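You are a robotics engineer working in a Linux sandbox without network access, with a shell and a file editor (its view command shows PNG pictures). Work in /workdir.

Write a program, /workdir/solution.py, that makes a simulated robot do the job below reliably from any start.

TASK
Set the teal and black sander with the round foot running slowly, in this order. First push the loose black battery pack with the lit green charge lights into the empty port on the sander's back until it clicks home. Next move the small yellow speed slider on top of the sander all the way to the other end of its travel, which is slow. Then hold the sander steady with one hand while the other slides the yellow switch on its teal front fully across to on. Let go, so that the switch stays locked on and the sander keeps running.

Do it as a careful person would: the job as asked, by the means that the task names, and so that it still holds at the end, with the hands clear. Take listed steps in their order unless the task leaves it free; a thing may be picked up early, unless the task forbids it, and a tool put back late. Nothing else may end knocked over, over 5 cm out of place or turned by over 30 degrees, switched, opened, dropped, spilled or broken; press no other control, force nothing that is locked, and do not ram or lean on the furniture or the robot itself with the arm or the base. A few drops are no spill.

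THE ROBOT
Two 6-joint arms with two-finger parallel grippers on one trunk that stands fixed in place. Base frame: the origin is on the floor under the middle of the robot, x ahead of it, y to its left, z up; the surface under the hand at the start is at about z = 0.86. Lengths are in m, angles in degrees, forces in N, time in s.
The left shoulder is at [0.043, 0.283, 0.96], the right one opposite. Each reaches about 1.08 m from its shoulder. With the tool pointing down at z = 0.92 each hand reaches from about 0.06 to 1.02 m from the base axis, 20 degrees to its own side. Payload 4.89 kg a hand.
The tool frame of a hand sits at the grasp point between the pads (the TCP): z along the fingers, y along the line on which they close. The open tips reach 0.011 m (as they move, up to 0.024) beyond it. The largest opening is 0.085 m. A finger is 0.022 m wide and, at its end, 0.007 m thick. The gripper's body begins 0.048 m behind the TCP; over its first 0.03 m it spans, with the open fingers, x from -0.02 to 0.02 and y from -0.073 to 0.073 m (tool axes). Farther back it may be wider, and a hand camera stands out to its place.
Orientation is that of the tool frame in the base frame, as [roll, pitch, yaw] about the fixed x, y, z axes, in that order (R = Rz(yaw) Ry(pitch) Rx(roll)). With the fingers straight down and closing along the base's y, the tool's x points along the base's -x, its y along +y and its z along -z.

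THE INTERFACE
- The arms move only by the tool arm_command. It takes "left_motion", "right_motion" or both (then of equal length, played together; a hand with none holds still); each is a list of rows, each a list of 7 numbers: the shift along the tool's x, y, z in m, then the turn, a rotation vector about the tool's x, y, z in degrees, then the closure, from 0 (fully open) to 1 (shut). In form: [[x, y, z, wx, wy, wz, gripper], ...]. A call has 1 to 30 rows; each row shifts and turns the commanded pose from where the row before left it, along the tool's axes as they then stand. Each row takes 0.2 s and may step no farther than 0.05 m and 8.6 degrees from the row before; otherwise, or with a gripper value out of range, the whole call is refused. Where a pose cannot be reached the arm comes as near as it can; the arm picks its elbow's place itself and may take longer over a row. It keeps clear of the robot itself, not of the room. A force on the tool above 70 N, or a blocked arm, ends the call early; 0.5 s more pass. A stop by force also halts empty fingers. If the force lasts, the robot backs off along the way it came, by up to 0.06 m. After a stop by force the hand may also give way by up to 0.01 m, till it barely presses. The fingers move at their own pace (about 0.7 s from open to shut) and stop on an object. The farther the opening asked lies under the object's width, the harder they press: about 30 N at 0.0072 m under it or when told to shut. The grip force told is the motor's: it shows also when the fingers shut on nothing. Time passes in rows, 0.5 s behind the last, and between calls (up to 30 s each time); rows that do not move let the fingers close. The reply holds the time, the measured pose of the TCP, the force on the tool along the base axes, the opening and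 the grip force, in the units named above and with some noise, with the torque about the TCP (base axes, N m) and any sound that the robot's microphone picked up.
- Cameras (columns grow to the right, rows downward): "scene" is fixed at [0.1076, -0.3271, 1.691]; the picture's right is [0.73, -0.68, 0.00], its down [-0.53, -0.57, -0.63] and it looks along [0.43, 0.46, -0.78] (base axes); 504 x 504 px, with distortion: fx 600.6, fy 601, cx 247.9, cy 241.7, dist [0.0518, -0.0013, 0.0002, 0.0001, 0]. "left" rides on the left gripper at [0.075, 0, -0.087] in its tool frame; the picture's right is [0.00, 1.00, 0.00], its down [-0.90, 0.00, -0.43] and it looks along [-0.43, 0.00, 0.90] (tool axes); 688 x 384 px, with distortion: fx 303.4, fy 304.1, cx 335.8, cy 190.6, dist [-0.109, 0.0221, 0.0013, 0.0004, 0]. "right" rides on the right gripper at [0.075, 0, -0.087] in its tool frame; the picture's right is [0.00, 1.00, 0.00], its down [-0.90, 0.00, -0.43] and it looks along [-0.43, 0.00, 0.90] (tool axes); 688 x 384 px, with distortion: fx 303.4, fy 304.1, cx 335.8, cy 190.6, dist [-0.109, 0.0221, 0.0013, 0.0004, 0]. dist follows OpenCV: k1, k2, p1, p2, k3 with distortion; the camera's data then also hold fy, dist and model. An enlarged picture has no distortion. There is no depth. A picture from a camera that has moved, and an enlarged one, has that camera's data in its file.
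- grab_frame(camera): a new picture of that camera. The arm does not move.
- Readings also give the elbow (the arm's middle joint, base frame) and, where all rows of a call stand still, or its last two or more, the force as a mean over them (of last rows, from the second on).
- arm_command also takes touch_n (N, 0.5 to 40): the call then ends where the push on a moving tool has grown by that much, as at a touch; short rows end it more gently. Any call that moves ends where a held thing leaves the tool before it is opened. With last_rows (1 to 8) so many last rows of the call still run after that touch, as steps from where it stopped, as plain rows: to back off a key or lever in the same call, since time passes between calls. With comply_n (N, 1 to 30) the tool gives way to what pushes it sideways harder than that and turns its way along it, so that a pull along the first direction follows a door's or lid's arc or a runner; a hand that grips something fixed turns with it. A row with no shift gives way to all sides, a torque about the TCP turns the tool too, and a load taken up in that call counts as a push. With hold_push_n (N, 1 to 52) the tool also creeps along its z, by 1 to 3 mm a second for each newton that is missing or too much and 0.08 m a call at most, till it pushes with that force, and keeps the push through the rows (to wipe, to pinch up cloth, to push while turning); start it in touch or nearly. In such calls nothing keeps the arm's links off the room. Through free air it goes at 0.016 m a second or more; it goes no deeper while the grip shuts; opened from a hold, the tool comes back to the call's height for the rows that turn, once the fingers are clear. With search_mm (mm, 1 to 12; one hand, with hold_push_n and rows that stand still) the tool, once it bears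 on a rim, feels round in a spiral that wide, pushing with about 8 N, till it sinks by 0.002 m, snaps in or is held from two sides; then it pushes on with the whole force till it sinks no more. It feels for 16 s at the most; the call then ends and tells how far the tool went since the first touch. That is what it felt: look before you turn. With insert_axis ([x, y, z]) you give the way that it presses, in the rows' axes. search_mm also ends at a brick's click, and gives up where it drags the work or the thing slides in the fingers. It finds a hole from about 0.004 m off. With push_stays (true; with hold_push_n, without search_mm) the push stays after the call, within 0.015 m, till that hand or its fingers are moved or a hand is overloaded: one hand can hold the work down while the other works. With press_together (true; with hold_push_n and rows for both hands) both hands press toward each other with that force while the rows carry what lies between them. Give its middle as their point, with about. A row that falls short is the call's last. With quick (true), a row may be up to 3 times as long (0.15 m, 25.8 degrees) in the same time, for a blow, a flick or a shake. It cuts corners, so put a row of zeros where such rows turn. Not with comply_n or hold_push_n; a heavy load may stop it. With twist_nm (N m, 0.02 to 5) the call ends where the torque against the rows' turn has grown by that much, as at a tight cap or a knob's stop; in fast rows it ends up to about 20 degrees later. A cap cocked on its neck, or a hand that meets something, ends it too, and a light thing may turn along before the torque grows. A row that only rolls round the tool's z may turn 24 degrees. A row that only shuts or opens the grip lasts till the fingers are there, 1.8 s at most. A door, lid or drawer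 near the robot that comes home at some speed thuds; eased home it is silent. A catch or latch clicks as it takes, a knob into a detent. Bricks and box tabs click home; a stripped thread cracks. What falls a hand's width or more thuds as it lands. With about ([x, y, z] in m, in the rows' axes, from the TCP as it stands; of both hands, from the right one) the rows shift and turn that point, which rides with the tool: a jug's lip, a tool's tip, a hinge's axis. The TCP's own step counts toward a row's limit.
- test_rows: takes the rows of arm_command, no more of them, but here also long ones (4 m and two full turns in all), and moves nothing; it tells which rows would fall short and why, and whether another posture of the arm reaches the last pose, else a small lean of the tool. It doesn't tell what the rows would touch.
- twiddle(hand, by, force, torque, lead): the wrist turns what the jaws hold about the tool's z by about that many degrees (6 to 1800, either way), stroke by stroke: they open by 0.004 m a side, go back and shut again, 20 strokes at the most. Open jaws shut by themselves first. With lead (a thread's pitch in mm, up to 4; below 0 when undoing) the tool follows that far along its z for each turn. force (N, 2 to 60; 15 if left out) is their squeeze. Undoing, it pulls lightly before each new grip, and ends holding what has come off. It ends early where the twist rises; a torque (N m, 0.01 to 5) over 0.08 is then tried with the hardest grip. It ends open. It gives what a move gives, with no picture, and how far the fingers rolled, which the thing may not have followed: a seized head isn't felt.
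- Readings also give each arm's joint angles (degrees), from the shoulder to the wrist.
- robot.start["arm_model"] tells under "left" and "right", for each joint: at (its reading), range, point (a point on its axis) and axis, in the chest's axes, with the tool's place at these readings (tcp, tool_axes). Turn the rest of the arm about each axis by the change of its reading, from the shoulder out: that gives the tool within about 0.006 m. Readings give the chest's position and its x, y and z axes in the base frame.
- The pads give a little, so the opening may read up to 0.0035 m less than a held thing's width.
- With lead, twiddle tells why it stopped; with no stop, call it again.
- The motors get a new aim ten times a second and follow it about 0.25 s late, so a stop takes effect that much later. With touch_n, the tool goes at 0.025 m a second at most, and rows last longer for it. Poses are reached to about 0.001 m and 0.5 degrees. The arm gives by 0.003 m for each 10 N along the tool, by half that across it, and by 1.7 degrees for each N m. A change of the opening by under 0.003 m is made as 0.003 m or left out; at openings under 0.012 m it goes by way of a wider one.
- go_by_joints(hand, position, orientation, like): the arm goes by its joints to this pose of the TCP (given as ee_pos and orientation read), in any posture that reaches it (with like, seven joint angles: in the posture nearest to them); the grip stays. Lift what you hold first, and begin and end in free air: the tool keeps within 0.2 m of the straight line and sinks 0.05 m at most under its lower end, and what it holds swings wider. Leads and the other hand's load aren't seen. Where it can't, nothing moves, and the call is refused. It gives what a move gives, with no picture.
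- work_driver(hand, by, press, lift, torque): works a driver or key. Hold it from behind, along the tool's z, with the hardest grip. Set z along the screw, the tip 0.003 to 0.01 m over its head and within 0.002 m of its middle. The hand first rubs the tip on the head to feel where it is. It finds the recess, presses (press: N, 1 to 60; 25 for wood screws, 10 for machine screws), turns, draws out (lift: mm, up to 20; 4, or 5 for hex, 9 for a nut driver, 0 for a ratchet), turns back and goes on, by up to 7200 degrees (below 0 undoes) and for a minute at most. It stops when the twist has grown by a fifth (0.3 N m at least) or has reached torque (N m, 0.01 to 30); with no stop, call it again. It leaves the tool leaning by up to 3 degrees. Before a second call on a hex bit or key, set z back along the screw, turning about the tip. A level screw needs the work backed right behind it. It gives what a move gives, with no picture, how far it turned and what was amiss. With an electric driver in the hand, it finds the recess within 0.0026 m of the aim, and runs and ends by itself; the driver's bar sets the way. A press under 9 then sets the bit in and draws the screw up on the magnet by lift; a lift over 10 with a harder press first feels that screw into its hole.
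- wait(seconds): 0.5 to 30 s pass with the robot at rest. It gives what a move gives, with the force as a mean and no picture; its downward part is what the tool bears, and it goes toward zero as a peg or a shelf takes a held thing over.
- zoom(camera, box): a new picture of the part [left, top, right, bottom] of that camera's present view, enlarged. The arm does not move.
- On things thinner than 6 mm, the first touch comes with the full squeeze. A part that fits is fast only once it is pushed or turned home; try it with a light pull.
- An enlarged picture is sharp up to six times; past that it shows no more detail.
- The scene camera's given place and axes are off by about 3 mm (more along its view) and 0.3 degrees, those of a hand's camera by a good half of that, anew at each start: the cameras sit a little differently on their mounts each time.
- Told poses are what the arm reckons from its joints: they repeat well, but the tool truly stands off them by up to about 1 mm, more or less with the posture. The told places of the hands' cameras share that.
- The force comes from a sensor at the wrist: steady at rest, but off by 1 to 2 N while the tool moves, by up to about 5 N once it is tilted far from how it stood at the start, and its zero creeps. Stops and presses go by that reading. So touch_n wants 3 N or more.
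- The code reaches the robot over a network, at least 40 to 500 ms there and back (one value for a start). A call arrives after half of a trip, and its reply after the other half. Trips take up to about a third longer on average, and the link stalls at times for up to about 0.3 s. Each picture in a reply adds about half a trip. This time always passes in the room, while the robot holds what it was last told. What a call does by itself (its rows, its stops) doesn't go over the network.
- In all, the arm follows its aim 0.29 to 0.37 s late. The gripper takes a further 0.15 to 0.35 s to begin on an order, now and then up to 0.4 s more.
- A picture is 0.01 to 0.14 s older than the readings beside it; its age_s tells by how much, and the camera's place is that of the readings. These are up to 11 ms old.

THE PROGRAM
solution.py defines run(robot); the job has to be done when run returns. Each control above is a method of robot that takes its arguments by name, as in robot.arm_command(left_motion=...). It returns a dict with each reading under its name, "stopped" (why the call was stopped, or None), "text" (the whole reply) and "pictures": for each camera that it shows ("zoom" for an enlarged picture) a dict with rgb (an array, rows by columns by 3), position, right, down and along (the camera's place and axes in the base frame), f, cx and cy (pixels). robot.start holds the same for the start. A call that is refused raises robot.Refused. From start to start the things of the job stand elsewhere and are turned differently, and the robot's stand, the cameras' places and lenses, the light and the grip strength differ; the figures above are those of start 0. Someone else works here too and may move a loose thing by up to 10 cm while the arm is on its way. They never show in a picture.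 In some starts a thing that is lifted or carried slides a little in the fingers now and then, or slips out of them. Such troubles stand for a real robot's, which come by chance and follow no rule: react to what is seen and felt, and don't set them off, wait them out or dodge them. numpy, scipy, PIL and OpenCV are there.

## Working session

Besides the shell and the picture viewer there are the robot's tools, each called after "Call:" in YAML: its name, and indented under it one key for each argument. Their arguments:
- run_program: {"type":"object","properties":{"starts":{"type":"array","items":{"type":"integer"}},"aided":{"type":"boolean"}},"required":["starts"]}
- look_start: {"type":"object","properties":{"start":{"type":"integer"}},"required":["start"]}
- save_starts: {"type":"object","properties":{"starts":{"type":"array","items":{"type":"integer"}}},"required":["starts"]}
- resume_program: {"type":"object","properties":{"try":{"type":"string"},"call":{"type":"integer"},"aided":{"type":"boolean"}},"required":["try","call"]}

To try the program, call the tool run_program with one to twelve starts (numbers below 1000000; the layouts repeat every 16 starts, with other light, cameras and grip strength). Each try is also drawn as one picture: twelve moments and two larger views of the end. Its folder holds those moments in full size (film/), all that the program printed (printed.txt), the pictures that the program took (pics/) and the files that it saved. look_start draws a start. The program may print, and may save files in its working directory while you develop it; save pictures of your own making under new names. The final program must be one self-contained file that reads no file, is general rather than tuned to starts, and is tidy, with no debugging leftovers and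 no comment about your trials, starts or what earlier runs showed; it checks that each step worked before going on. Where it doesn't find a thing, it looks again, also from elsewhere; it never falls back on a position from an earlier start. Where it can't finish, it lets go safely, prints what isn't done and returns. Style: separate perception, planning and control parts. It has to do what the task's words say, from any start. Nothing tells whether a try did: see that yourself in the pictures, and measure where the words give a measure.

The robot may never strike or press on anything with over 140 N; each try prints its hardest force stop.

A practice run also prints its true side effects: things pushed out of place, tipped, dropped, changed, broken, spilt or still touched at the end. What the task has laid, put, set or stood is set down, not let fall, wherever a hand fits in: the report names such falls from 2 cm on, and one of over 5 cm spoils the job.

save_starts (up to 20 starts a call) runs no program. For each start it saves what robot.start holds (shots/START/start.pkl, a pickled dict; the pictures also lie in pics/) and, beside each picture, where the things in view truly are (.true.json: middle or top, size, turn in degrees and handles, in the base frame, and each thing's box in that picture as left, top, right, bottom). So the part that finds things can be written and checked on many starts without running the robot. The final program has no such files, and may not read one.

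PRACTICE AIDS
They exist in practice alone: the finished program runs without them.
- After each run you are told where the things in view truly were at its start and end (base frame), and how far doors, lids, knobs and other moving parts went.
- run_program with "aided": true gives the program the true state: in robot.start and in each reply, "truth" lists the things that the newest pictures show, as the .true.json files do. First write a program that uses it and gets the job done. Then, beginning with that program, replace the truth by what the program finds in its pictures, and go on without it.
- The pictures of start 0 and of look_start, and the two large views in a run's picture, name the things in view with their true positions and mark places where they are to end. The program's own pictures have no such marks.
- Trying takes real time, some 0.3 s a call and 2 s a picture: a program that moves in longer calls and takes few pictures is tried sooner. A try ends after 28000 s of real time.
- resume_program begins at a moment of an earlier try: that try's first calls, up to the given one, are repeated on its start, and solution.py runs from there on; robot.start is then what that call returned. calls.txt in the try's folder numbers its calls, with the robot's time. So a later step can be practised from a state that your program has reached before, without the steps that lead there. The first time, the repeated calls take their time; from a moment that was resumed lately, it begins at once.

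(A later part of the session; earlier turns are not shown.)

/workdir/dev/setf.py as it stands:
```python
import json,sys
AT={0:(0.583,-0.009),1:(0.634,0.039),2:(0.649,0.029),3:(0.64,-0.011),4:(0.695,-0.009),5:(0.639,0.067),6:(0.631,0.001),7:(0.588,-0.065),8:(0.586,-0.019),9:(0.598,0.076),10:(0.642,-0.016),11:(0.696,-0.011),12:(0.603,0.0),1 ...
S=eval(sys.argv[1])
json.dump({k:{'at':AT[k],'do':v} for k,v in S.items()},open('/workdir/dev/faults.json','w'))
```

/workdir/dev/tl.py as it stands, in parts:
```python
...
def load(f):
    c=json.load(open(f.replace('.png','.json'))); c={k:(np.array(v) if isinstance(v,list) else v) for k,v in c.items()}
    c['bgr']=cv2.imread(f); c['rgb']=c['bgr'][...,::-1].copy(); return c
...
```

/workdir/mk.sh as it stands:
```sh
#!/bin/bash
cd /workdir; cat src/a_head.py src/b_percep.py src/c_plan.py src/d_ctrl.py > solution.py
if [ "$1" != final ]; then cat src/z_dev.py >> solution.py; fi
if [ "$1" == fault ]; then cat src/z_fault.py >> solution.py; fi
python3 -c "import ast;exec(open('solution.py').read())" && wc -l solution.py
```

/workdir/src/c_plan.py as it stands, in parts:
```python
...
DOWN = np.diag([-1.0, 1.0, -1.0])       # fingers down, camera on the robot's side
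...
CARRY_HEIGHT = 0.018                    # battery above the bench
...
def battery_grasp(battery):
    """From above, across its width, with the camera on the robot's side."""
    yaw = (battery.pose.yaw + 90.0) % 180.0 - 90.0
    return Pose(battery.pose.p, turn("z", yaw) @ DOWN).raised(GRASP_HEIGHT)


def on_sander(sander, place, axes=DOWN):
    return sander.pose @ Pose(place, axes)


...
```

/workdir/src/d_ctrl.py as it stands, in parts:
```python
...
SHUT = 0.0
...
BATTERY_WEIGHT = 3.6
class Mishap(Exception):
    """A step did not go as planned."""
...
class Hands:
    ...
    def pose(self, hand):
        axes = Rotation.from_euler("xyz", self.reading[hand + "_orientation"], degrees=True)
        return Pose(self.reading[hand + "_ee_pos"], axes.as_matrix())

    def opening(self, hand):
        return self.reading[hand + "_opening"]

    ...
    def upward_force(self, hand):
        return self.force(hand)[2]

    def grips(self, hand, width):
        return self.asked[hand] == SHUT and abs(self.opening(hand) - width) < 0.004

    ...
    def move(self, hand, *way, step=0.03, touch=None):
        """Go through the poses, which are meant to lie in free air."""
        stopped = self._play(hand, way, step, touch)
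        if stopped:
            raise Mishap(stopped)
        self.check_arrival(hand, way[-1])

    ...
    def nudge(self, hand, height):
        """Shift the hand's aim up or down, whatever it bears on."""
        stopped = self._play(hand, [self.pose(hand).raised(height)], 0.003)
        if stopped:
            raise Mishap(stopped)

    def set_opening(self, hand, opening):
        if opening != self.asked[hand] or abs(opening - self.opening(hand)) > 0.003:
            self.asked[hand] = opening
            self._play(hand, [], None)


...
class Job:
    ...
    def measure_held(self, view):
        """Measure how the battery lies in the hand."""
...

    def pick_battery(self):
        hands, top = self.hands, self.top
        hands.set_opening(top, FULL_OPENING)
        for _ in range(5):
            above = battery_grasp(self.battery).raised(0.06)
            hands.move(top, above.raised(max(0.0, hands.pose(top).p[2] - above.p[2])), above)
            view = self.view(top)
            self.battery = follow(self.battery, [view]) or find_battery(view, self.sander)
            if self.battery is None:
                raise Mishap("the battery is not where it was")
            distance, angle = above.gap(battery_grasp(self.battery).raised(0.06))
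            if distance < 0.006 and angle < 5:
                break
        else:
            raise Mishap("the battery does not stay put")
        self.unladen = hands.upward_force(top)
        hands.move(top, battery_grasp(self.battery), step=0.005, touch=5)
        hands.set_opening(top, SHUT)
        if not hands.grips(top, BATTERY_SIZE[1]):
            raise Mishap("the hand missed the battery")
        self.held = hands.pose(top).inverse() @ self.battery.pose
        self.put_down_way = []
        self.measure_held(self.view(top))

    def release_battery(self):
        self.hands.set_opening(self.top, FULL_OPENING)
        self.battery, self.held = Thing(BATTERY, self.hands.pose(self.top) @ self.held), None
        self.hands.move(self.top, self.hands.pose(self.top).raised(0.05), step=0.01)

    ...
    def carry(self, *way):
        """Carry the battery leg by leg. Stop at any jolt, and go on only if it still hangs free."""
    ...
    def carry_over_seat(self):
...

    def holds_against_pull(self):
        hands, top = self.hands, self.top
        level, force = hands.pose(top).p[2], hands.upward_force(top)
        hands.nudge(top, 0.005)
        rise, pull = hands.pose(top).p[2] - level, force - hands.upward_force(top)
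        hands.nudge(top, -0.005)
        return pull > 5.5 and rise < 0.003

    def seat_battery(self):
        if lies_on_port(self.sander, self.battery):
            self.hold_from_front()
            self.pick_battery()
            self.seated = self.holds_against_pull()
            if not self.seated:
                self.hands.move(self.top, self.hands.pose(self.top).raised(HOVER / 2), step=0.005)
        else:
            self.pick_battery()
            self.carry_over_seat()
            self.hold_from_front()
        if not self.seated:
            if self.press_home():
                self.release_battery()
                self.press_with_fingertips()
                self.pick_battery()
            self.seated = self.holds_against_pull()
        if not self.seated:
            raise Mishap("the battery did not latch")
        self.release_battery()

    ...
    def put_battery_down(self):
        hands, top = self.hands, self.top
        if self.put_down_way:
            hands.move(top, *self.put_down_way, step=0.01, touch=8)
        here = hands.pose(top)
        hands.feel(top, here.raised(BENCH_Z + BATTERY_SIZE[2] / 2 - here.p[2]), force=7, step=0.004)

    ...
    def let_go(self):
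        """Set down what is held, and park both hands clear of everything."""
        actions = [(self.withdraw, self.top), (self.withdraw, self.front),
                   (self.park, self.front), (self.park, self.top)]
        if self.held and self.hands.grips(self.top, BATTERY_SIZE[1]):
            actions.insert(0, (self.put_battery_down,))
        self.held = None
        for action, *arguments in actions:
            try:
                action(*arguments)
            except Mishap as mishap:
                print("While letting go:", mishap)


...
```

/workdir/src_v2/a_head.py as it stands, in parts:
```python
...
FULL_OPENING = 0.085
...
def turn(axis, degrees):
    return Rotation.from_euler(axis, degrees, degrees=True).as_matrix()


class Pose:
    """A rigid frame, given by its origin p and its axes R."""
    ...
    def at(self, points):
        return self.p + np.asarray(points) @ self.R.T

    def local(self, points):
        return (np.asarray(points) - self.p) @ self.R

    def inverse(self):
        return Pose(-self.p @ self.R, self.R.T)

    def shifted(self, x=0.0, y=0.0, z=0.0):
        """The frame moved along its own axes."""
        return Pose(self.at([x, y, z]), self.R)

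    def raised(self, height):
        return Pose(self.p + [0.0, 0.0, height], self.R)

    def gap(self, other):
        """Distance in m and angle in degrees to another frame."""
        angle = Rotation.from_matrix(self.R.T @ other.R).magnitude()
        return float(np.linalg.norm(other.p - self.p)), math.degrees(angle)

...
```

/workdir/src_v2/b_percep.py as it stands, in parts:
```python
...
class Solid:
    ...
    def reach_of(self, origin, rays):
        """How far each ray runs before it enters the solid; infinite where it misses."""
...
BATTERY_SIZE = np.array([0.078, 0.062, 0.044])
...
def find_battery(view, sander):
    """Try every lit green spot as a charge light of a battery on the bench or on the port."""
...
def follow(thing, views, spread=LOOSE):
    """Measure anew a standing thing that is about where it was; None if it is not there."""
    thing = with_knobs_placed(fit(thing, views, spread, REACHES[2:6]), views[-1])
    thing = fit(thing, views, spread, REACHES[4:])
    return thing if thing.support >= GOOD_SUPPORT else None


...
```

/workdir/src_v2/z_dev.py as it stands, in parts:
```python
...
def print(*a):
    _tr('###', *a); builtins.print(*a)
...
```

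```bash
cd /workdir && grep -v '^        ' runs/026_start4/trace.txt | sed -n '38,52p' | sed -e 's/  TRUE.*pack/ pack/; s/  */ /g' | cut -c1-170; cat > dev/pulls.py <<'EOF'
import sys,glob,pickle,numpy as np
for r in sys.argv[1:]:
  for d in sorted(glob.glob(f'/workdir/runs/{r}_start*')):
    L=pickle.load(open(d+'/log.pkl','rb')); o=[]
    for i,(n,kw,rep) in enumerate(L):
        st=rep.get('stack',[])
        if n=='arm_command' and 'holds_against_pull' in st and 'holds_against_pull' not in L[i-1][2].get('stack',[]):
            h='left' if 'left_motion' in kw else 'right'
            j=i-1
            while L[j][0]!='arm_command': j-=1
            F=lambda r:r.get(h+'_mean force',r[h+'_contact_force'])[2]
            p=L[j][2]
            pk=max(F(L[k][2]) for k in range(i-6,i) if L[k][0]=='arm_command')
            o.append(f"peak {pk:.0f} F0 {F(p):.1f} F1 {F(rep):.1f} rise {(rep[h+'_ee_pos'][2]-p[h+'_ee_pos'][2])*1e3:.1f} {'POP' if 'pop' in rep['text'] else ''}")
    print(d.split('/')[-1][4:],' | '.join(o))
EOF
python3 dev/pulls.py 023 025 026
```

```text
 37 84.0 seat_battery/release_battery/set_opening r [0.7454, -0.0228, 0.9455] [-179.7, -0.4, 164.1] F[1.2, -0.0, 0.5] o0.0852 
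 38 86.5 seat_battery/release_battery/move r [0.7451, -0.0228, 0.9951] [-179.7, -0.4, 164.1] F[1.2, 0.2, 0.2] o0.0852 
 39 89.0 seat_battery/press_with_fingertips/set_opening r [0.7451, -0.0227, 0.9951] [-179.7, -0.4, 164.1] F[1.6, 0.3, 0.3] o0.0 
 40 93.3 seat_battery/press_with_fingertips/feel r [0.7451, -0.0228, 0.9793] [-179.9, -0.1, 164.1] F[1.0, 0.5, 1.4] o0.0 heard: snap stopped in row 18 (right hand): the f
 41 95.4 seat_battery/press_with_fingertips/move r [0.7447, -0.023, 1.0089] [-179.9, -0.1, 164.1] F[0.9, -0.6, -0.1] o0.0 
 42 97.8 seat_battery/pick_battery/set_opening r [0.7446, -0.0229, 1.009] [-179.9, 0.0, 164.1] F[1.0, -0.6, -0.2] o0.0852 
 43 99.5 seat_battery/pick_battery/move r [0.7456, -0.0228, 1.0061] [-179.9, -0.1, 164.1] F[0.7, 0.1, -0.4] o0.0852 
 44 PICTURE right seat_battery/pick_battery/view pack [0.745, -0.023, 0.934] 74.0 t0 slider 0.014 switch 0.0
 45 103.8 seat_battery/pick_battery/move r [0.7449, -0.024, 0.9435] [179.6, 0.4, 164.1] F[1.0, 0.0, 0.8] o0.0852 
 46 105.9 seat_battery/pick_battery/set_opening r [0.7449, -0.0237, 0.9438] [179.5, 0.4, 164.0] F[1.6, 1.6, 1.3] o0.062 
 47 PICTURE right seat_battery/pick_battery/view pack [0.745, -0.023, 0.934] 74.0 t0 slider 0.014 switch 0.0
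 48 108.0 seat_battery/holds_against_pull/nudge r [0.7453, -0.0239, 0.9478] [180.0, 0.4, 164.1] F[2.2, 1.0, -5.1] o0.062 heard: pop 
 49 109.7 seat_battery/holds_against_pull/nudge r [0.7456, -0.0243, 0.945] [179.8, 0.5, 164.1] F[0.1, -0.0, 2.2] o0.062 
### While pushing the battery home: the battery did not latch
 50 111.0 let_go/put_battery_down/feel r [0.7456, -0.0243, 0.9451] [179.7, 0.5, 164.1] F[0.2, -0.1, 1.3] o0.062 stopped in row 3 (right hand): the force on the tool chang
start100 peak 19 F0 0.8 F1 -11.6 rise 0.9 
start101 peak 17 F0 -1.1 F1 -13.3 rise 2.2 
start102 peak 16 F0 -1.4 F1 -13.2 rise 1.7 
start103 peak 17 F0 -1.1 F1 -12.5 rise 2.0 
start104 peak 21 F0 -1.3 F1 -12.7 rise 1.5 
start105 peak 19 F0 -1.2 F1 -12.0 rise 1.0 
start106 peak 20 F0 -1.5 F1 -13.2 rise 1.4 
start107 peak 16 F0 -0.1 F1 -12.1 rise 1.5 
start108 peak 16 F0 -0.1 F1 -11.8 rise 1.0 
start109 peak 20 F0 -0.9 F1 -12.7 rise 1.4 
start110 peak 19 F0 -1.4 F1 -12.1 rise 1.1 
start111 peak 18 F0 1.1 F1 -11.5 rise 1.4 
start112 peak 17 F0 -1.5 F1 -12.5 rise 1.7 
start113 peak 18 F0 1.0 F1 -11.2 rise 0.8 
start114 peak 16 F0 -1.4 F1 -12.8 rise 1.7 
start115 peak 16 F0 -1.3 F1 -12.4 rise 1.0 
start116 peak 16 F0 -1.4 F1 -12.1 rise 1.0 
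start117 peak 19 F0 -1.6 F1 -12.2 rise 1.2 
start118 peak 15 F0 -1.1 F1 -11.9 rise 1.1 
start119 peak 17 F0 -4.1 F1 -14.4 rise 2.7 
start120 peak 17 F0 -1.6 F1 -13.2 rise 1.5 
start121 peak 18 F0 1.4 F1 -10.8 rise 0.8 
start122 peak 20 F0 -1.0 F1 -12.0 rise 1.7 
start123 peak 16 F0 0.0 F1 -11.4 rise 1.2 
start0 peak 21 F0 -1.3 F1 -12.2 rise 1.7 
start1 peak 18 F0 -1.7 F1 -13.2 rise 1.7 
start2 peak 17 F0 0.6 F1 -11.6 rise 1.0 
start3 peak 1 F0 0.7 F1 -3.8 rise 4.2  | peak 19 F0 1.3 F1 -11.4 rise 0.5 
start4 peak 1 F0 1.3 F1 -5.1 rise 4.0 POP | peak 1 F0 0.8 F1 -4.0 rise 3.3  | peak 18 F0 3.0 F1 -9.3 rise 0.3 
start5 peak 1 F0 0.8 F1 -6.8 rise 4.3 POP | peak 17 F0 -1.0 F1 -12.7 rise 1.8 
start7 
```

```bash
cd /workdir && python3 - <<'EOF'
p='src/c_plan.py'; s=open(p).read()
s=s.replace('''def on_sander(sander, place, axes=DOWN):''','''def end_grasp(battery, sander):
    """From above, by its ends, with the camera on the side away from the sander."""
    grasp = battery_grasp(battery)
    return grasp @ Pose([0, 0, 0], turn("z", -90 if grasp.local(sander.pose.p)[1] > 0 else 90))


def room_for_fingers(sander, grasp):
    """Whether the open fingers can come straight down to the grasp without meeting the sander."""
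    profile = ((0.053, 0.018), (0.063, -0.005), (0.077, -0.04))
    corners = grasp.at([[x, side * y, z] for x in (-0.016, 0.016) for side in (-1, 1) for y, z in profile])
    upwards = np.array([[0.0, 0.0, 1.0]])
    return all(np.isinf(solid.reach_of(corner, upwards)[0])
               for solid in SANDER for corner in sander.pose.local(corners))


def on_sander(sander, place, axes=DOWN):''')
open(p,'w').write(s)

p='src/d_ctrl.py'; s=open(p).read()
old=s[s.index("    def pick_battery(self):"):s.index("    def release_battery(self):")]
new='''    def grip_battery(self, plan, width):
        """Line up till a look from above finds the battery unmoved, then grip it."""
        hands, top = self.hands, self.top
        hands.set_opening(top, FULL_OPENING)
        for _ in range(5):
            above = plan(self.battery).raised(0.06)
            hands.move(top, above.raised(max(0.0, hands.pose(top).p[2] - above.p[2])), above)
            view = self.view(top)
            self.battery = follow(self.battery, [view]) or find_battery(view, self.sander)
            if self.battery is None:
                raise Mishap("the battery is not where it was")
            distance, angle = above.gap(plan(self.battery).raised(0.06))
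            if distance < 0.006 and angle < 5:
                break
        else:
            raise Mishap("the battery does not stay put")
        self.unladen = hands.upward_force(top)
        goal = plan(self.battery)
        hands.move(top, goal.raised(0.04), goal, step=0.005, touch=5)
        hands.set_opening(top, SHUT)
        if not hands.grips(top, width):
            raise Mishap("the hand missed the battery")
        self.held = hands.pose(top).inverse() @ self.battery.pose
        self.put_down_way = []

    def pick_battery(self):
        self.grip_battery(battery_grasp, BATTERY_SIZE[1])
        self.measure_held(self.view(self.top))

    def draw_battery_clear(self):
        """Take the battery by its ends, and set it down farther from the sander."""
        self.grip_battery(lambda battery: end_grasp(battery, self.sander), BATTERY_SIZE[0])
        lifted = self.hands.pose(self.top).raised(CARRY_HEIGHT / 2)
        self.hands.move(self.top, lifted, step=0.005, touch=12)
        self.carry(lifted.shifted(x=0.025), lifted.shifted(x=0.05))
        self.put_battery_down()
        self.release_battery()

'''
s=s.replace(old,new)
old=s[s.index("    def holds_against_pull(self):"):s.index("    def seat_battery(self):")]
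new='''    def holds_against_pull(self):
        """Pull lightly: a latched battery stays down under clearly more than its weight."""
        hands, top = self.hands, self.top
        level = hands.pose(top).p[2]
        for count in range(1, 9):
            hands.nudge(top, 0.001)
            risen = hands.pose(top).p[2] - level > 0.003
            held_down = self.unladen - hands.upward_force(top) > BATTERY_WEIGHT + 2.5
            if risen or held_down:
                break
        hands.nudge(top, -0.001 * count)
        return held_down and not risen

'''
s=s.replace(old,new)
s=s.replace('''        else:
            self.pick_battery()
            self.carry_over_seat()
''','''        else:
            if not room_for_fingers(self.sander, battery_grasp(self.battery)):
                self.draw_battery_clear()
            self.pick_battery()
            self.carry_over_seat()
''')
s=s.replace("if self.held and self.hands.grips(self.top, BATTERY_SIZE[1]):\n            actions","if self.held and self.hands.opening(self.top) > BATTERY_SIZE[1] / 2:\n            actions")
open(p,'w').write(s)
EOF
python3 dev/setf.py "{1:['drop',0.055],2:['drop',0.035],4:['tips'],5:['afterlatch'],7:['drop',0.075],6:['drop',0.07],0:['battery',0.1,0.0,30],3:['battery',0.0,0.1,-40],8:['sander',-0.09,0.0,0],9:['sander',0.07,-0.04,25],11:['sander',0.08,0.03,-20]}"; ./mk.sh fault
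```

```text
1130 solution.py
```

Call:
run_program:
  starts: [0,1,2,3,4,5,6,7,8,9,11]
  aided: true

```text
start 0: the program ran to its end; ended at 219 s after 91 calls; force stops 0; side effects: none; picture: runs/027_start0/film.png
truly, at the start (base frame, m): sander middle [0.583, -0.009, 0.929], turned -85.0 degrees; sander speed slider middle [0.573, -0.017, 1.002], slid to 0.014 (shut 0.0, open 0.014); sander switch middle [0.507, -0.008, 0.947], slid to 0.0 (shut 0.0, open 0.014); new sanding disc middle [0.55, -0.19, 0.861], turned 90.0 degrees; varnished door middle [0.625, 0.335, 0.869], turned 90.0 degrees; new sanding disc middle [0.7, -0.19, 0.861], turned 90.0 degrees; used sanding disc middle [0.55, -0.012, 0.861], turned 95.0 degrees; heat gun switch middle [0.85, 0.02, 1.044], slid to 0.0 (shut 0.0, open 0.024); battery pack middle [0.35, 0.0, 0.882], turned 90.0 degrees; heat gun middle [0.825, 0.008, 0.949], turned -65.0 degrees
truly, at the end (base frame, m): sander middle [0.593, -0.009, 0.929], turned -86.0 degrees; sander speed slider middle [0.582, -0.003, 1.002], slid to 0.0 (shut 0.0, open 0.014); sander switch middle [0.518, -0.021, 0.947], slid to 0.014 (shut 0.0, open 0.014); new sanding disc middle [0.55, -0.19, 0.861], turned 90.0 degrees; varnished door middle [0.625, 0.335, 0.869], turned 90.0 degrees; new sanding disc middle [0.7, -0.19, 0.861], turned 90.0 degrees; battery pack middle [0.645, -0.006, 0.934], turned 94.0 degrees; used sanding disc middle [0.56, -0.012, 0.861], turned 94.0 degrees
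truly, parts that move: sander speed slider slides from 0 (shut) to 14 (open) mm: 14 at the start, -0 to 14 on the way, 0 at the end; sander switch slides from 0 (shut) to 14 (open) mm: 0 at the start, 0 to 14 on the way, 14 at the end; heat gun switch slides from 0 (shut) to 24 (open) mm: 0 at the start, 0 to 0 on the way, 0 at the end
scenario ['battery', 0.1, 0.0, 30]
The sander runs slowly.

start 1: the program ran to its end; ended at 265 s after 129 calls; force stops 0; side effects: pack sander tipped; picture: runs/027_start1/film.png
truly, at the start (base frame, m): sander middle [0.634, 0.039, 0.929], turned -110.0 degrees; sander speed slider middle [0.621, 0.037, 1.002], slid to 0.014 (shut 0.0, open 0.014); sander switch middle [0.566, 0.072, 0.947], slid to 0.0 (shut 0.0, open 0.014); new sanding disc middle [0.6, -0.14, 0.861], turned 90.0 degrees; new sanding disc middle [0.75, -0.14, 0.861], turned 90.0 degrees; varnished door middle [0.675, 0.385, 0.869], turned 90.0 degrees; battery pack middle [0.4, 0.05, 0.882], turned 90.0 degrees; used sanding disc middle [0.603, 0.051, 0.861], turned 70.0 degrees
truly, at the end (base frame, m): sander middle [0.634, 0.039, 0.929], turned -110.0 degrees; sander speed slider middle [0.621, 0.037, 1.002], slid to 0.014 (shut 0.0, open 0.014); sander switch middle [0.565, 0.072, 0.947], slid to 0.0 (shut 0.0, open 0.014); varnished door middle [0.675, 0.385, 0.869], turned 90.0 degrees; new sanding disc middle [0.6, -0.14, 0.861], turned 90.0 degrees; battery pack middle [0.643, -0.06, 0.891], turned 64.0 degrees; used sanding disc middle [0.603, 0.051, 0.861], turned 70.0 degrees
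truly, parts that move: sander speed slider slides from 0 (shut) to 14 (open) mm: 14 at the start, 14 to 14 on the way, 14 at the end; sander switch slides from 0 (shut) to 14 (open) mm: 0 at the start, 0 to 0 on the way, 0 at the end; heat gun switch slides from 0 (shut) to 24 (open) mm: 0 at the start, 0 to 0 on the way, 0 at the end
scenario ['drop', 0.055]
While pushing the battery home: the battery does not hang free in the hand
While pushing the battery home: the battery was not found
While pushing the battery home: the battery was not found
While pushing the battery home: the battery was not found
While pushing the battery home: the battery was not found
While pushing the battery home: the battery was not found
While pushing the battery home: the battery was not found
While pushing the battery home: the battery was not found
Not done: pushing the battery home; setting the speed slider; switching the sander on

start 2: the program ran to its end; ended at 256 s after 130 calls; force stops 0; side effects: pack sander tipped; picture: runs/027_start2/film.png
truly, at the start (base frame, m): sander middle [0.649, 0.029, 0.929], turned -101.0 degrees; sander speed slider middle [0.637, 0.024, 1.002], slid to 0.014 (shut 0.0, open 0.014); sander switch middle [0.577, 0.05, 0.947], slid to 0.0 (shut 0.0, open 0.014); battery pack middle [0.4, 0.0, 0.882], turned 90.0 degrees; new sanding disc middle [0.6, -0.19, 0.861], turned 90.0 degrees; used sanding disc middle [0.617, 0.035, 0.861], turned 79.0 degrees; new sanding disc middle [0.75, -0.19, 0.861], turned 90.0 degrees
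truly, at the end (base frame, m): sander middle [0.65, 0.029, 0.929], turned -101.0 degrees; sander speed slider middle [0.637, 0.024, 1.002], slid to 0.014 (shut 0.0, open 0.014); sander switch middle [0.577, 0.05, 0.947], slid to 0.0 (shut 0.0, open 0.014); new sanding disc middle [0.6, -0.19, 0.861], turned 90.0 degrees; varnished door middle [0.675, 0.335, 0.869], turned 90.0 degrees; battery pack middle [0.676, -0.103, 0.882], turned -106.0 degrees; new sanding disc middle [0.75, -0.19, 0.861], turned 90.0 degrees
truly, parts that move: sander speed slider slides from 0 (shut) to 14 (open) mm: 14 at the start, 14 to 14 on the way, 14 at the end; sander switch slides from 0 (shut) to 14 (open) mm: 0 at the start, 0 to 0 on the way, 0 at the end; heat gun switch slides from 0 (shut) to 24 (open) mm: 0 at the start, 0 to 0 on the way, 0 at the end
scenario ['drop', 0.035]
While pushing the battery home: the battery does not hang free in the hand
While pushing the battery home: the battery was not found
While pushing the battery home: the battery was not found
While pushing the battery home: the battery was not found
While pushing the battery home: the battery was not found
While pushing the battery home: the battery was not found
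While pushing the battery home: the battery was not found
While pushing the battery home: the battery was not found
Not done: pushing the battery home; setting the speed slider; switching the sander on

start 3: the program ran to its end; ended at 216 s after 97 calls; force stops 0; side effects: none; picture: runs/027_start3/film.png
truly, at the start (base frame, m): sander middle [0.64, -0.011, 0.929], turned -82.0 degrees; sander speed slider middle [0.63, -0.02, 1.002], slid to 0.014 (shut 0.0, open 0.014); sander switch middle [0.564, -0.015, 0.947], slid to 0.0 (shut 0.0, open 0.014); new sanding disc middle [0.6, -0.19, 0.861], turned 90.0 degrees; new sanding disc middle [0.75, -0.19, 0.861], turned 90.0 degrees; battery pack middle [0.4, 0.0, 0.882], turned 90.0 degrees; used sanding disc middle [0.607, -0.016, 0.861], turned 98.0 degrees; varnished door middle [0.675, 0.335, 0.869], turned 90.0 degrees
truly, at the end (base frame, m): sander middle [0.639, -0.011, 0.929], turned -81.0 degrees; sander speed slider middle [0.628, -0.006, 1.002], slid to 0.0 (shut 0.0, open 0.014); sander switch middle [0.566, -0.03, 0.947], slid to 0.014 (shut 0.0, open 0.014); new sanding disc middle [0.6, -0.19, 0.861], turned 90.0 degrees; varnished door middle [0.675, 0.335, 0.869], turned 90.0 degrees; new sanding disc middle [0.75, -0.19, 0.861], turned 90.0 degrees
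truly, parts that move: sander speed slider slides from 0 (shut) to 14 (open) mm: 14 at the start, -0 to 14 on the way, 0 at the end; sander switch slides from 0 (shut) to 14 (open) mm: 0 at the start, 0 to 14 on the way, 14 at the end
scenario ['battery', 0.0, 0.1, -40]
The sander runs slowly.

start 4: the program ran to its end; ended at 269 s after 127 calls; force stops 0; side effects: none; picture: runs/027_start4/film.png
truly, at the start (base frame, m): sander middle [0.695, -0.009, 0.929], turned -106.0 degrees; sander speed slider middle [0.682, -0.013, 1.002], slid to 0.014 (shut 0.0, open 0.014); sander switch middle [0.624, 0.018, 0.947], slid to 0.0 (shut 0.0, open 0.014); new sanding disc middle [0.65, -0.19, 0.861], turned 90.0 degrees; battery pack middle [0.45, 0.0, 0.882], turned 90.0 degrees; varnished door middle [0.725, 0.335, 0.869], turned 90.0 degrees; used sanding disc middle [0.663, 0.0, 0.861], turned 74.0 degrees; new sanding disc middle [0.8, -0.19, 0.861], turned 90.0 degrees
truly, at the end (base frame, m): sander middle [0.696, -0.009, 0.929], turned -105.0 degrees; sander speed slider middle [0.687, 0.0, 1.002], slid to 0.0 (shut 0.0, open 0.014); sander switch middle [0.621, 0.004, 0.947], slid to 0.014 (shut 0.0, open 0.014); new sanding disc middle [0.65, -0.19, 0.861], turned 90.0 degrees; varnished door middle [0.725, 0.335, 0.869], turned 90.0 degrees
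truly, parts that move: sander speed slider slides from 0 (shut) to 14 (open) mm: 14 at the start, -0 to 14 on the way, 0 at the end; sander switch slides from 0 (shut) to 14 (open) mm: 0 at the start, 0 to 14 on the way, 14 at the end; heat gun switch slides from 0 (shut) to 24 (open) mm: 0 at the start, 0 to 0 on the way, 0 at the end
scenario ['tips']
While pushing the battery home: the battery did not latch
The sander runs slowly.

start 5: the program ran to its end; ended at 261 s after 124 calls; force stops 0; side effects: none; picture: runs/027_start5/film.png
truly, at the start (base frame, m): sander middle [0.639, 0.067, 0.929], turned -70.0 degrees; sander speed slider middle [0.631, 0.056, 1.002], slid to 0.014 (shut 0.0, open 0.014); sander switch middle [0.566, 0.047, 0.947], slid to 0.0 (shut 0.0, open 0.014); new sanding disc middle [0.6, -0.14, 0.861], turned 90.0 degrees; battery pack middle [0.4, 0.05, 0.882], turned 90.0 degrees; used sanding disc middle [0.608, 0.055, 0.861], turned 110.0 degrees; varnished door middle [0.675, 0.385, 0.869], turned 90.0 degrees; new sanding disc middle [0.75, -0.14, 0.861], turned 90.0 degrees; heat gun middle [0.875, 0.058, 0.949], turned -65.0 degrees
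truly, at the end (base frame, m): sander middle [0.639, 0.066, 0.929], turned -69.0 degrees; sander speed slider middle [0.626, 0.069, 1.002], slid to 0.0 (shut 0.0, open 0.014); sander switch middle [0.571, 0.033, 0.947], slid to 0.014 (shut 0.0, open 0.014); varnished door middle [0.675, 0.385, 0.869], turned 90.0 degrees; new sanding disc middle [0.6, -0.14, 0.861], turned 90.0 degrees; battery pack middle [0.687, 0.085, 0.934], turned 112.0 degrees; used sanding disc middle [0.608, 0.054, 0.861], turned 111.0 degrees
truly, parts that move: sander speed slider slides from 0 (shut) to 14 (open) mm: 14 at the start, -0 to 14 on the way, 0 at the end; sander switch slides from 0 (shut) to 14 (open) mm: 0 at the start, 0 to 14 on the way, 14 at the end; heat gun switch slides from 0 (shut) to 24 (open) mm: 0 at the start, 0 to 0 on the way, 0 at the end
scenario ['afterlatch']
While pushing the battery home: injected
The sander runs slowly.

start 6: the program ran to its end; ended at 287 s after 115 calls; force stops 0; side effects: none; picture: runs/027_start6/film.png
truly, at the start (base frame, m): sander middle [0.631, 0.001, 0.929], turned -59.0 degrees; sander speed slider middle [0.626, -0.011, 1.002], slid to 0.014 (shut 0.0, open 0.014); sander switch middle [0.563, -0.032, 0.947], slid to 0.0 (shut 0.0, open 0.014); new sanding disc middle [0.6, -0.19, 0.861], turned 90.0 degrees; battery pack middle [0.4, 0.0, 0.882], turned 90.0 degrees; used sanding disc middle [0.603, -0.016, 0.861], turned 121.0 degrees; new sanding disc middle [0.75, -0.19, 0.861], turned 90.0 degrees
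truly, at the end (base frame, m): sander middle [0.631, 0.001, 0.929], turned -59.0 degrees; sander speed slider middle [0.618, 0.002, 1.002], slid to 0.0 (shut 0.0, open 0.014); sander switch middle [0.57, -0.044, 0.947], slid to 0.014 (shut 0.0, open 0.014); new sanding disc middle [0.6, -0.19, 0.861], turned 90.0 degrees; varnished door middle [0.675, 0.335, 0.869], turned 90.0 degrees; battery pack middle [0.676, 0.028, 0.934], turned 121.0 degrees; new sanding disc middle [0.75, -0.19, 0.861], turned 90.0 degrees
truly, parts that move: sander speed slider slides from 0 (shut) to 14 (open) mm: 14 at the start, -0 to 14 on the way, 0 at the end; sander switch slides from 0 (shut) to 14 (open) mm: 0 at the start, 0 to 14 on the way, 14 at the end; heat gun switch slides from 0 (shut) to 24 (open) mm: 0 at the start, 0 to 0 on the way, 0 at the end
scenario ['drop', 0.07]
While pushing the battery home: the battery does not hang free in the hand
While letting go: the left hand fell short of its goal
The sander runs slowly.

start 7: the program ran to its end; ended at 213 s after 110 calls; force stops 0; side effects: none; picture: runs/027_start7/film.png
truly, at the start (base frame, m): sander middle [0.588, -0.065, 0.929], turned -112.0 degrees; sander speed slider middle [0.575, -0.068, 1.002], slid to 0.014 (shut 0.0, open 0.014); sander switch middle [0.52, -0.031, 0.947], slid to 0.0 (shut 0.0, open 0.014); new sanding disc middle [0.55, -0.24, 0.861], turned 90.0 degrees; varnished door middle [0.625, 0.285, 0.869], turned 90.0 degrees; new sanding disc middle [0.7, -0.24, 0.861], turned 90.0 degrees; battery pack middle [0.35, -0.05, 0.882], turned 90.0 degrees; used sanding disc middle [0.557, -0.053, 0.861], turned 68.0 degrees
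truly, at the end (base frame, m): sander middle [0.588, -0.064, 0.929], turned -111.0 degrees; sander speed slider middle [0.58, -0.054, 1.002], slid to 0.0 (shut 0.0, open 0.014); sander switch middle [0.515, -0.044, 0.947], slid to 0.014 (shut 0.0, open 0.014); new sanding disc middle [0.55, -0.242, 0.861], turned 90.0 degrees; varnished door middle [0.625, 0.285, 0.869], turned 90.0 degrees; battery pack middle [0.636, -0.083, 0.934], turned 69.0 degrees; new sanding disc middle [0.7, -0.24, 0.861], turned 90.0 degrees; used sanding disc middle [0.557, -0.052, 0.861], turned 69.0 degrees
truly, parts that move: sander speed slider slides from 0 (shut) to 14 (open) mm: 14 at the start, -0 to 14 on the way, 0 at the end; sander switch slides from 0 (shut) to 14 (open) mm: 0 at the start, 0 to 14 on the way, 14 at the end; heat gun switch slides from 0 (shut) to 24 (open) mm: 0 at the start, 0 to 0 on the way, 0 at the end
scenario ['drop', 0.075]
While pushing the battery home: the battery does not hang free in the hand
The sander runs slowly.

start 8: the program ran to its end; ended at 201 s after 84 calls; force stops 0; side effects: none; picture: runs/027_start8/film.png
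truly, at the start (base frame, m): sander middle [0.586, -0.019, 0.929], turned -99.0 degrees; sander speed slider middle [0.574, -0.024, 1.002], slid to 0.014 (shut 0.0, open 0.014); sander switch middle [0.512, -0.001, 0.947], slid to 0.0 (shut 0.0, open 0.014); varnished door middle [0.625, 0.335, 0.869], turned 90.0 degrees; new sanding disc middle [0.55, -0.19, 0.861], turned 90.0 degrees; used sanding disc middle [0.553, -0.014, 0.861], turned 81.0 degrees; battery pack middle [0.35, 0.0, 0.882], turned 90.0 degrees; heat gun switch middle [0.85, 0.02, 1.044], slid to 0.0 (shut 0.0, open 0.024); new sanding disc middle [0.7, -0.19, 0.861], turned 90.0 degrees; heat gun middle [0.825, 0.008, 0.949], turned -65.0 degrees
truly, at the end (base frame, m): sander middle [0.495, -0.019, 0.929], turned -98.0 degrees; sander speed slider middle [0.485, -0.011, 1.002], slid to 0.0 (shut 0.0, open 0.014); sander switch middle [0.419, -0.015, 0.947], slid to 0.014 (shut 0.0, open 0.014); new sanding disc middle [0.55, -0.19, 0.861], turned 90.0 degrees; varnished door middle [0.625, 0.335, 0.869], turned 90.0 degrees; battery pack middle [0.546, -0.027, 0.934], turned 82.0 degrees; new sanding disc middle [0.7, -0.19, 0.861], turned 90.0 degrees; used sanding disc middle [0.462, -0.014, 0.861], turned 82.0 degrees
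truly, parts that move: sander speed slider slides from 0 (shut) to 14 (open) mm: 14 at the start, -0 to 14 on the way, 0 at the end; sander switch slides from 0 (shut) to 14 (open) mm: 0 at the start, 0 to 14 on the way, 14 at the end; heat gun switch slides from 0 (shut) to 24 (open) mm: 0 at the start, 0 to 0 on the way, 0 at the end
scenario ['sander', -0.09, 0.0, 0]
The sander runs slowly.

start 9: the program ran to its end; ended at 255 s after 134 calls; force stops 0; side effects: none; picture: runs/027_start9/film.png
truly, at the start (base frame, m): sander middle [0.598, 0.076, 0.929], turned -84.0 degrees; sander speed slider middle [0.588, 0.068, 1.002], slid to 0.014 (shut 0.0, open 0.014); sander switch middle [0.522, 0.076, 0.947], slid to 0.0 (shut 0.0, open 0.014); new sanding disc middle [0.55, -0.14, 0.861], turned 90.0 degrees; battery pack middle [0.35, 0.05, 0.882], turned 90.0 degrees; used sanding disc middle [0.565, 0.073, 0.861], turned 96.0 degrees; new sanding disc middle [0.7, -0.14, 0.861], turned 90.0 degrees; varnished door middle [0.625, 0.385, 0.869], turned 90.0 degrees; heat gun switch middle [0.85, 0.07, 1.044], slid to 0.0 (shut 0.0, open 0.024)
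truly, at the end (base frame, m): sander middle [0.665, 0.044, 0.929], turned -59.0 degrees; sander speed slider middle [0.652, 0.045, 1.002], slid to 0.0 (shut 0.0, open 0.014); sander switch middle [0.604, 0.0, 0.947], slid to 0.014 (shut 0.0, open 0.014); varnished door middle [0.625, 0.385, 0.869], turned 90.0 degrees; new sanding disc middle [0.55, -0.14, 0.861], turned 90.0 degrees; battery pack middle [0.71, 0.071, 0.934], turned 121.0 degrees; new sanding disc middle [0.7, -0.14, 0.861], turned 90.0 degrees
truly, parts that move: sander speed slider slides from 0 (shut) to 14 (open) mm: 14 at the start, -0 to 14 on the way, 0 at the end; sander switch slides from 0 (shut) to 14 (open) mm: 0 at the start, 0 to 14 on the way, 14 at the end; heat gun switch slides from 0 (shut) to 24 (open) mm: 0 at the start, 0 to 0 on the way, 0 at the end
scenario ['sander', 0.07, -0.04, 25]
While pushing the battery home: the left hand fell short of its goal
While letting go: the right hand fell short of its goal
While letting go: the left hand fell short of its goal
While letting go: the left hand fell short of its goal
While letting go: the right hand fell short of its goal
While pushing the battery home: the left hand fell short of its goal
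While letting go: the left hand fell short of its goal
The sander runs slowly.

start 11: the program ran to its end; ended at 238 s after 114 calls; force stops 0; side effects: none; picture: runs/027_start11/film.png
truly, at the start (base frame, m): sander middle [0.696, -0.011, 0.929], turned -92.0 degrees; sander speed slider middle [0.685, -0.017, 1.002], slid to 0.014 (shut 0.0, open 0.014); sander switch middle [0.621, -0.001, 0.947], slid to 0.0 (shut 0.0, open 0.014); new sanding disc middle [0.65, -0.19, 0.861], turned 90.0 degrees; varnished door middle [0.725, 0.335, 0.869], turned 90.0 degrees; battery pack middle [0.45, 0.0, 0.882], turned 90.0 degrees; new sanding disc middle [0.8, -0.19, 0.861], turned 90.0 degrees; used sanding disc middle [0.663, -0.01, 0.861], turned 88.0 degrees
truly, at the end (base frame, m): sander middle [0.766, 0.015, 0.929], turned -108.0 degrees; sander speed slider middle [0.753, 0.011, 1.002], slid to 0.014 (shut 0.0, open 0.014); sander switch middle [0.696, 0.045, 0.947], slid to 0.0 (shut 0.0, open 0.014); new sanding disc middle [0.65, -0.19, 0.861], turned 90.0 degrees; varnished door middle [0.725, 0.335, 0.869], turned 90.0 degrees; battery pack middle [0.45, 0.0, 0.882], turned 90.0 degrees
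truly, parts that move: sander speed slider slides from 0 (shut) to 14 (open) mm: 14 at the start, 14 to 14 on the way, 14 at the end; sander switch slides from 0 (shut) to 14 (open) mm: 0 at the start, 0 to 0 on the way, 0 at the end; heat gun switch slides from 0 (shut) to 24 (open) mm: 0 at the start, 0 to 0 on the way, 0 at the end
scenario ['sander', 0.08, 0.03, -20]
While pushing the battery home: the right hand fell short of its goal
While pushing the battery home: the sander is not where it was
While pushing the battery home: the sander is not where it was
While pushing the battery home: the sander is not where it was
While pushing the battery home: the sander is not where it was
While pushing the battery home: the sander is not where it was
While pushing the battery home: the sander is not where it was
While pushing the battery home: the sander is not where it was
Not done: pushing the battery home; setting the speed slider; switching the sander on
```

```bash
cd /workdir && f(){ sed -e 's/  TRUE.*sander \[/ S[/; s/t0 pack.*//; s/  */ /g' | cut -c1-${1:-175}; }; sed -n '/### moved/,$p' runs/027_start11/trace.txt | head -34 | f; echo; sed -n '/### moved/,$p' runs/027_start9/trace.txt | grep -v '^        ' | grep -v 'carry/feel' | head -42 | f 140
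```

```text
### moved ['sander', 0.07, -0.04, 25]
 15 34.1 pick_battery/grip_battery/move r [0.35, 0.0497, 0.9525] [179.8, 0.2, 179.7] F[0.2, -0.3, 0.6] o0.0852 
 16 PICTURE right pick_battery/grip_battery/view S[0.665, 0.045, 0.929] -60.0 
 17 37.9 pick_battery/grip_battery/move r [0.3507, 0.0494, 0.8937] [-179.8, -0.2, -179.8] F[0.4, -0.9, 0.4] o0.0852 
 18 39.7 pick_battery/grip_battery/set_opening r [0.3507, 0.0495, 0.8939] [-179.8, -0.2, -179.8] F[0.5, -0.8, 0.6] o0.0621 
 19 PICTURE right seat_battery/pick_battery/view S[0.665, 0.045, 0.929] -60.0 
 20 PICTURE left seat_battery/carry_over_seat/view S[0.665, 0.045, 0.929] -60.0 
 21 42.9 seat_battery/carry_over_seat/move r [0.3504, 0.0489, 0.911] [-179.8, -0.2, -179.8] F[0.6, -0.9, -3.5] o0.0621 
 43 PICTURE right carry_over_seat/measure_both/view S[0.665, 0.045, 0.929] -60.0 
 46 100.5 hold_from_front/take_hold/move l [0.5371, 0.0286, 1.0492] [176.5, 51.1, -156.7] F[-0.5, -1.0, 0.1] o0.0852 
### While pushing the battery home: the left hand fell short of its goal
 47 101.3 let_go/put_battery_down/feel r [0.7133, 0.0714, 0.971] [180.0, -0.6, -149.8] F[-0.4, -0.2, -3.4] o0.0621 
 48 103.0 let_go/withdraw/set_opening r [0.7133, 0.0714, 0.971] [180.0, -0.6, -149.8] F[0.1, -1.0, -0.7] o0.0852 
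 49 104.6 let_go/withdraw/move r [0.7131, 0.0715, 1.0228] [180.0, -0.6, -149.8] F[-0.2, 0.0, 0.0] o0.0852 
### While letting go: the right hand fell short of its goal
 50 105.4 let_go/withdraw/move l [0.5371, 0.0289, 1.0494] [176.6, 51.0, -156.6] F[-0.7, -1.0, 0.3] o0.0852 
### While letting go: the left hand fell short of its goal
 51 106.2 let_go/park/move l [0.5371, 0.0289, 1.0494] [176.6, 51.0, -156.6] F[-0.7, -1.1, -0.2] o0.0852 
### While letting go: the left hand fell short of its goal
 52 107.1 let_go/park/move r [0.7131, 0.0715, 1.0227] [180.0, -0.6, -149.8] F[-0.4, -0.2, -0.1] o0.0852 
### While letting go: the right hand fell short of its goal
 53 109.9 survey/move r [0.539, -0.0498, 1.1699] [179.8, 0.1, 179.8] F[-0.4, -0.9, 0.1] o0.0852 
 54 PICTURE right survey/view S[0.665, 0.045, 0.929] -60.0 
 TEST every row is in reach
 56 114.4 choose_roles/move r [0.4503, -0.3192, 1.1712] [-179.8, 0.2, 179.9] F[-0.3, -1.1, -0.1] o0.0852 
 57 117.9 pick_battery/grip_battery/move l [0.7629, 0.0894, 0.9801] [-178.5, 2.2, -146.3] F[-5.8, 1.6, 46.9] o0.0852 
### While pushing the battery home: the left hand fell short of its goal
 58 120.3 let_go/withdraw/move l [0.7619, 0.0894, 1.0543] [-179.8, 0.2, -146.4] F[-0.2, -0.3, -0.0] o0.0852 
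### While letting go: the left hand fell short of its goal
 59 121.7 let_go/park/move r [0.4498, -0.32, 1.1698] [179.9, -0.2, -179.6] F[-0.4, -0.9, 0.6] o0.0852 
 60 126.0 let_go/park/move l [0.4501, 0.321, 1.1701] [179.9, -0.2, 179.9] F[-0.3, -0.0, 0.1] o0.0852 
 61 129.1 survey/move r [0.5411, -0.051, 1.1688] [-179.9, 0.0, 179.8] F[-0.2, -0.5, 0.2] o0.0852 
 62 PICTURE right survey/view S[0.665, 0.045, 0.929] -60.0 
 63 132.8 survey/move r [0.3795, -0.0301, 1.1501] [-179.9, 0.0, 179.8] F[-0.6, -0.3, -0.1] o0.0852 
 64 PICTURE right survey/view S[0.665, 0.045, 0.929] -60.0 
 65 136.1 survey/move r [0.6605, -0.0789, 1.1703] [-179.9, 0.0, -179.7] F[-0.2, -0.6, 0.0] o0.0852 
 66 PICTURE right survey/view S[0.665, 0.045, 0.929] -60.0 
 TEST every row is in reach
 68 139.9 choose_roles/move r [0.4496, -0.3193, 1.169] [179.9, 0.0, 179.9] F[-0.6, -1.0, 0.0] o0.0852 
 69 143.3 hold_from_front/take_hold/move r [0.5512, -0.0217, 1.0325] [179.9, 60.0, -150.2] F[0.7, 0.8, 0.2] o0.0852 
 70 PICTURE right hold_from_front/take_hold/view S[0.665, 0.045, 0.929] -60.0 
 71 148.3 hold_from_front/take_hold/move r [0.6191, 0.0167, 0.9848] [179.9, 60.0, -149.8] F[1.3, 0.5, 0.0] o0.0852 
```

```bash
cd /workdir && python3 dev/pulls.py 027; grep -E 'holds_ag|heard' runs/027_start4/trace.txt | sed -e 's/  */ /g' | cut -c1-170 | head -12; grep -B3 -A3 'letting go' runs/027_start6/trace.txt | sed -e 's/  */ /g' | cut -c1-150
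```

```text
start0 peak 21 F0 -1.3 F1 -5.1 rise 0.1 
start1 
start11 
start2 
start3 peak 16 F0 -1.3 F1 -5.0 rise 0.0 
start4 peak 1 F0 0.9 F1 0.7 rise 0.1  | peak 2 F0 1.8 F1 0.8 rise 0.1  | peak 19 F0 -0.4 F1 -3.5 rise 0.1 
start5 peak 1 F0 0.9 F1 0.4 rise 0.0  | peak 20 F0 -1.1 F1 -3.5 rise 0.0 
start6 peak 16 F0 -0.6 F1 -4.8 rise 0.1 
start7 peak 17 F0 -1.5 F1 -5.0 rise 0.0 
start8 peak 17 F0 -5.0 F1 -8.6 rise 0.2 
start9 peak 0 F0 0.4 F1 0.1 rise 0.6  | peak 15 F0 1.0 F1 -2.0 rise 0.0 
 39 90.3 seat_battery/press_with_fingertips/feel r [0.7448, -0.0234, 0.9795] [179.9, 0.0, 164.3] F[1.0, 0.2, 1.4] o0.0 heard: snap stopped in row 18 (right hand): the for
 47 104.6 seat_battery/holds_against_pull/nudge r [0.7457, -0.0233, 0.9441] [-180.0, -0.1, 164.4] F[1.7, 0.3, 0.7] o0.062 
 48 106.1 seat_battery/holds_against_pull/nudge r [0.7459, -0.0233, 0.9441] [-180.0, -0.1, 164.4] F[2.0, 0.3, -1.3] o0.062 
 49 107.6 seat_battery/holds_against_pull/nudge r [0.7462, -0.0232, 0.9443] [-180.0, 0.0, 164.5] F[2.2, 0.4, -4.0] o0.062 
 50 109.1 seat_battery/holds_against_pull/nudge r [0.7452, -0.0229, 0.9475] [180.0, -0.1, 164.3] F[2.9, -0.0, -4.9] o0.062 heard: pop 
 51 110.8 seat_battery/holds_against_pull/nudge r [0.7461, -0.0232, 0.9453] [180.0, -0.1, 164.3] F[1.5, -0.6, 0.7] o0.062 
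 71 160.8 seat_battery/holds_against_pull/nudge r [0.7461, -0.023, 0.9459] [180.0, -0.3, 164.8] F[0.9, -0.3, 0.8] o0.062 
 72 162.3 seat_battery/holds_against_pull/nudge r [0.746, -0.023, 0.9459] [180.0, -0.3, 164.8] F[0.8, -0.3, -2.0] o0.062 
 73 163.8 seat_battery/holds_against_pull/nudge r [0.7461, -0.023, 0.9467] [180.0, -0.3, 164.8] F[0.6, -0.4, -3.4] o0.062 
 74 165.3 seat_battery/holds_against_pull/nudge r [0.746, -0.0229, 0.9481] [180.0, -0.3, 164.8] F[0.4, -0.3, -3.5] o0.062 
 75 166.8 seat_battery/holds_against_pull/nudge r [0.746, -0.0227, 0.949] [180.0, -0.3, 164.8] F[0.5, -0.3, -3.5] o0.062 
 76 168.5 seat_battery/holds_against_pull/nudge r [0.7459, -0.0228, 0.9458] [180.0, -0.3, 164.8] F[1.4, -0.6, 0.9] o0.062 
 35 95.3 let_go/withdraw/move l [0.7387, -0.0731, 1.08] [-179.8, 0.0, -149.4] F[-0.2, 0.1, 0.2] o0.0851 
 36 97.2 let_go/park/move r [0.4502, -0.3204, 1.1707] [180.0, 0.0, -180.0] F[-0.1, 0.7, -0.4] o0.0851 
 37 98.5 let_go/park/move l [0.7383, -0.0726, 1.0932] [-179.6, 0.1, -149.4] F[-0.3, 0.1, -0.6] o0.0851 
### While letting go: the left hand fell short of its goal
 38 102.0 survey/move r [0.5403, -0.0504, 1.1693] [180.0, 0.0, -180.0] F[0.1, 0.5, 0.6] o0.0851 
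 39 PICTURE right survey/view TRUE disc [0.603, -0.016, 0.861] 121.0 t180 sander [0.631, 0.001, 0.929] -59.0 t0 pack [0.713, -0.032, 0.883] 119.0 t1 s
 find_sander S [0.6033, -0.0168, 0.8615] yaw 30.55 tilt [-0.0, -0.0] k [-6.7, 6.8] (True, True) sup 0.81
```

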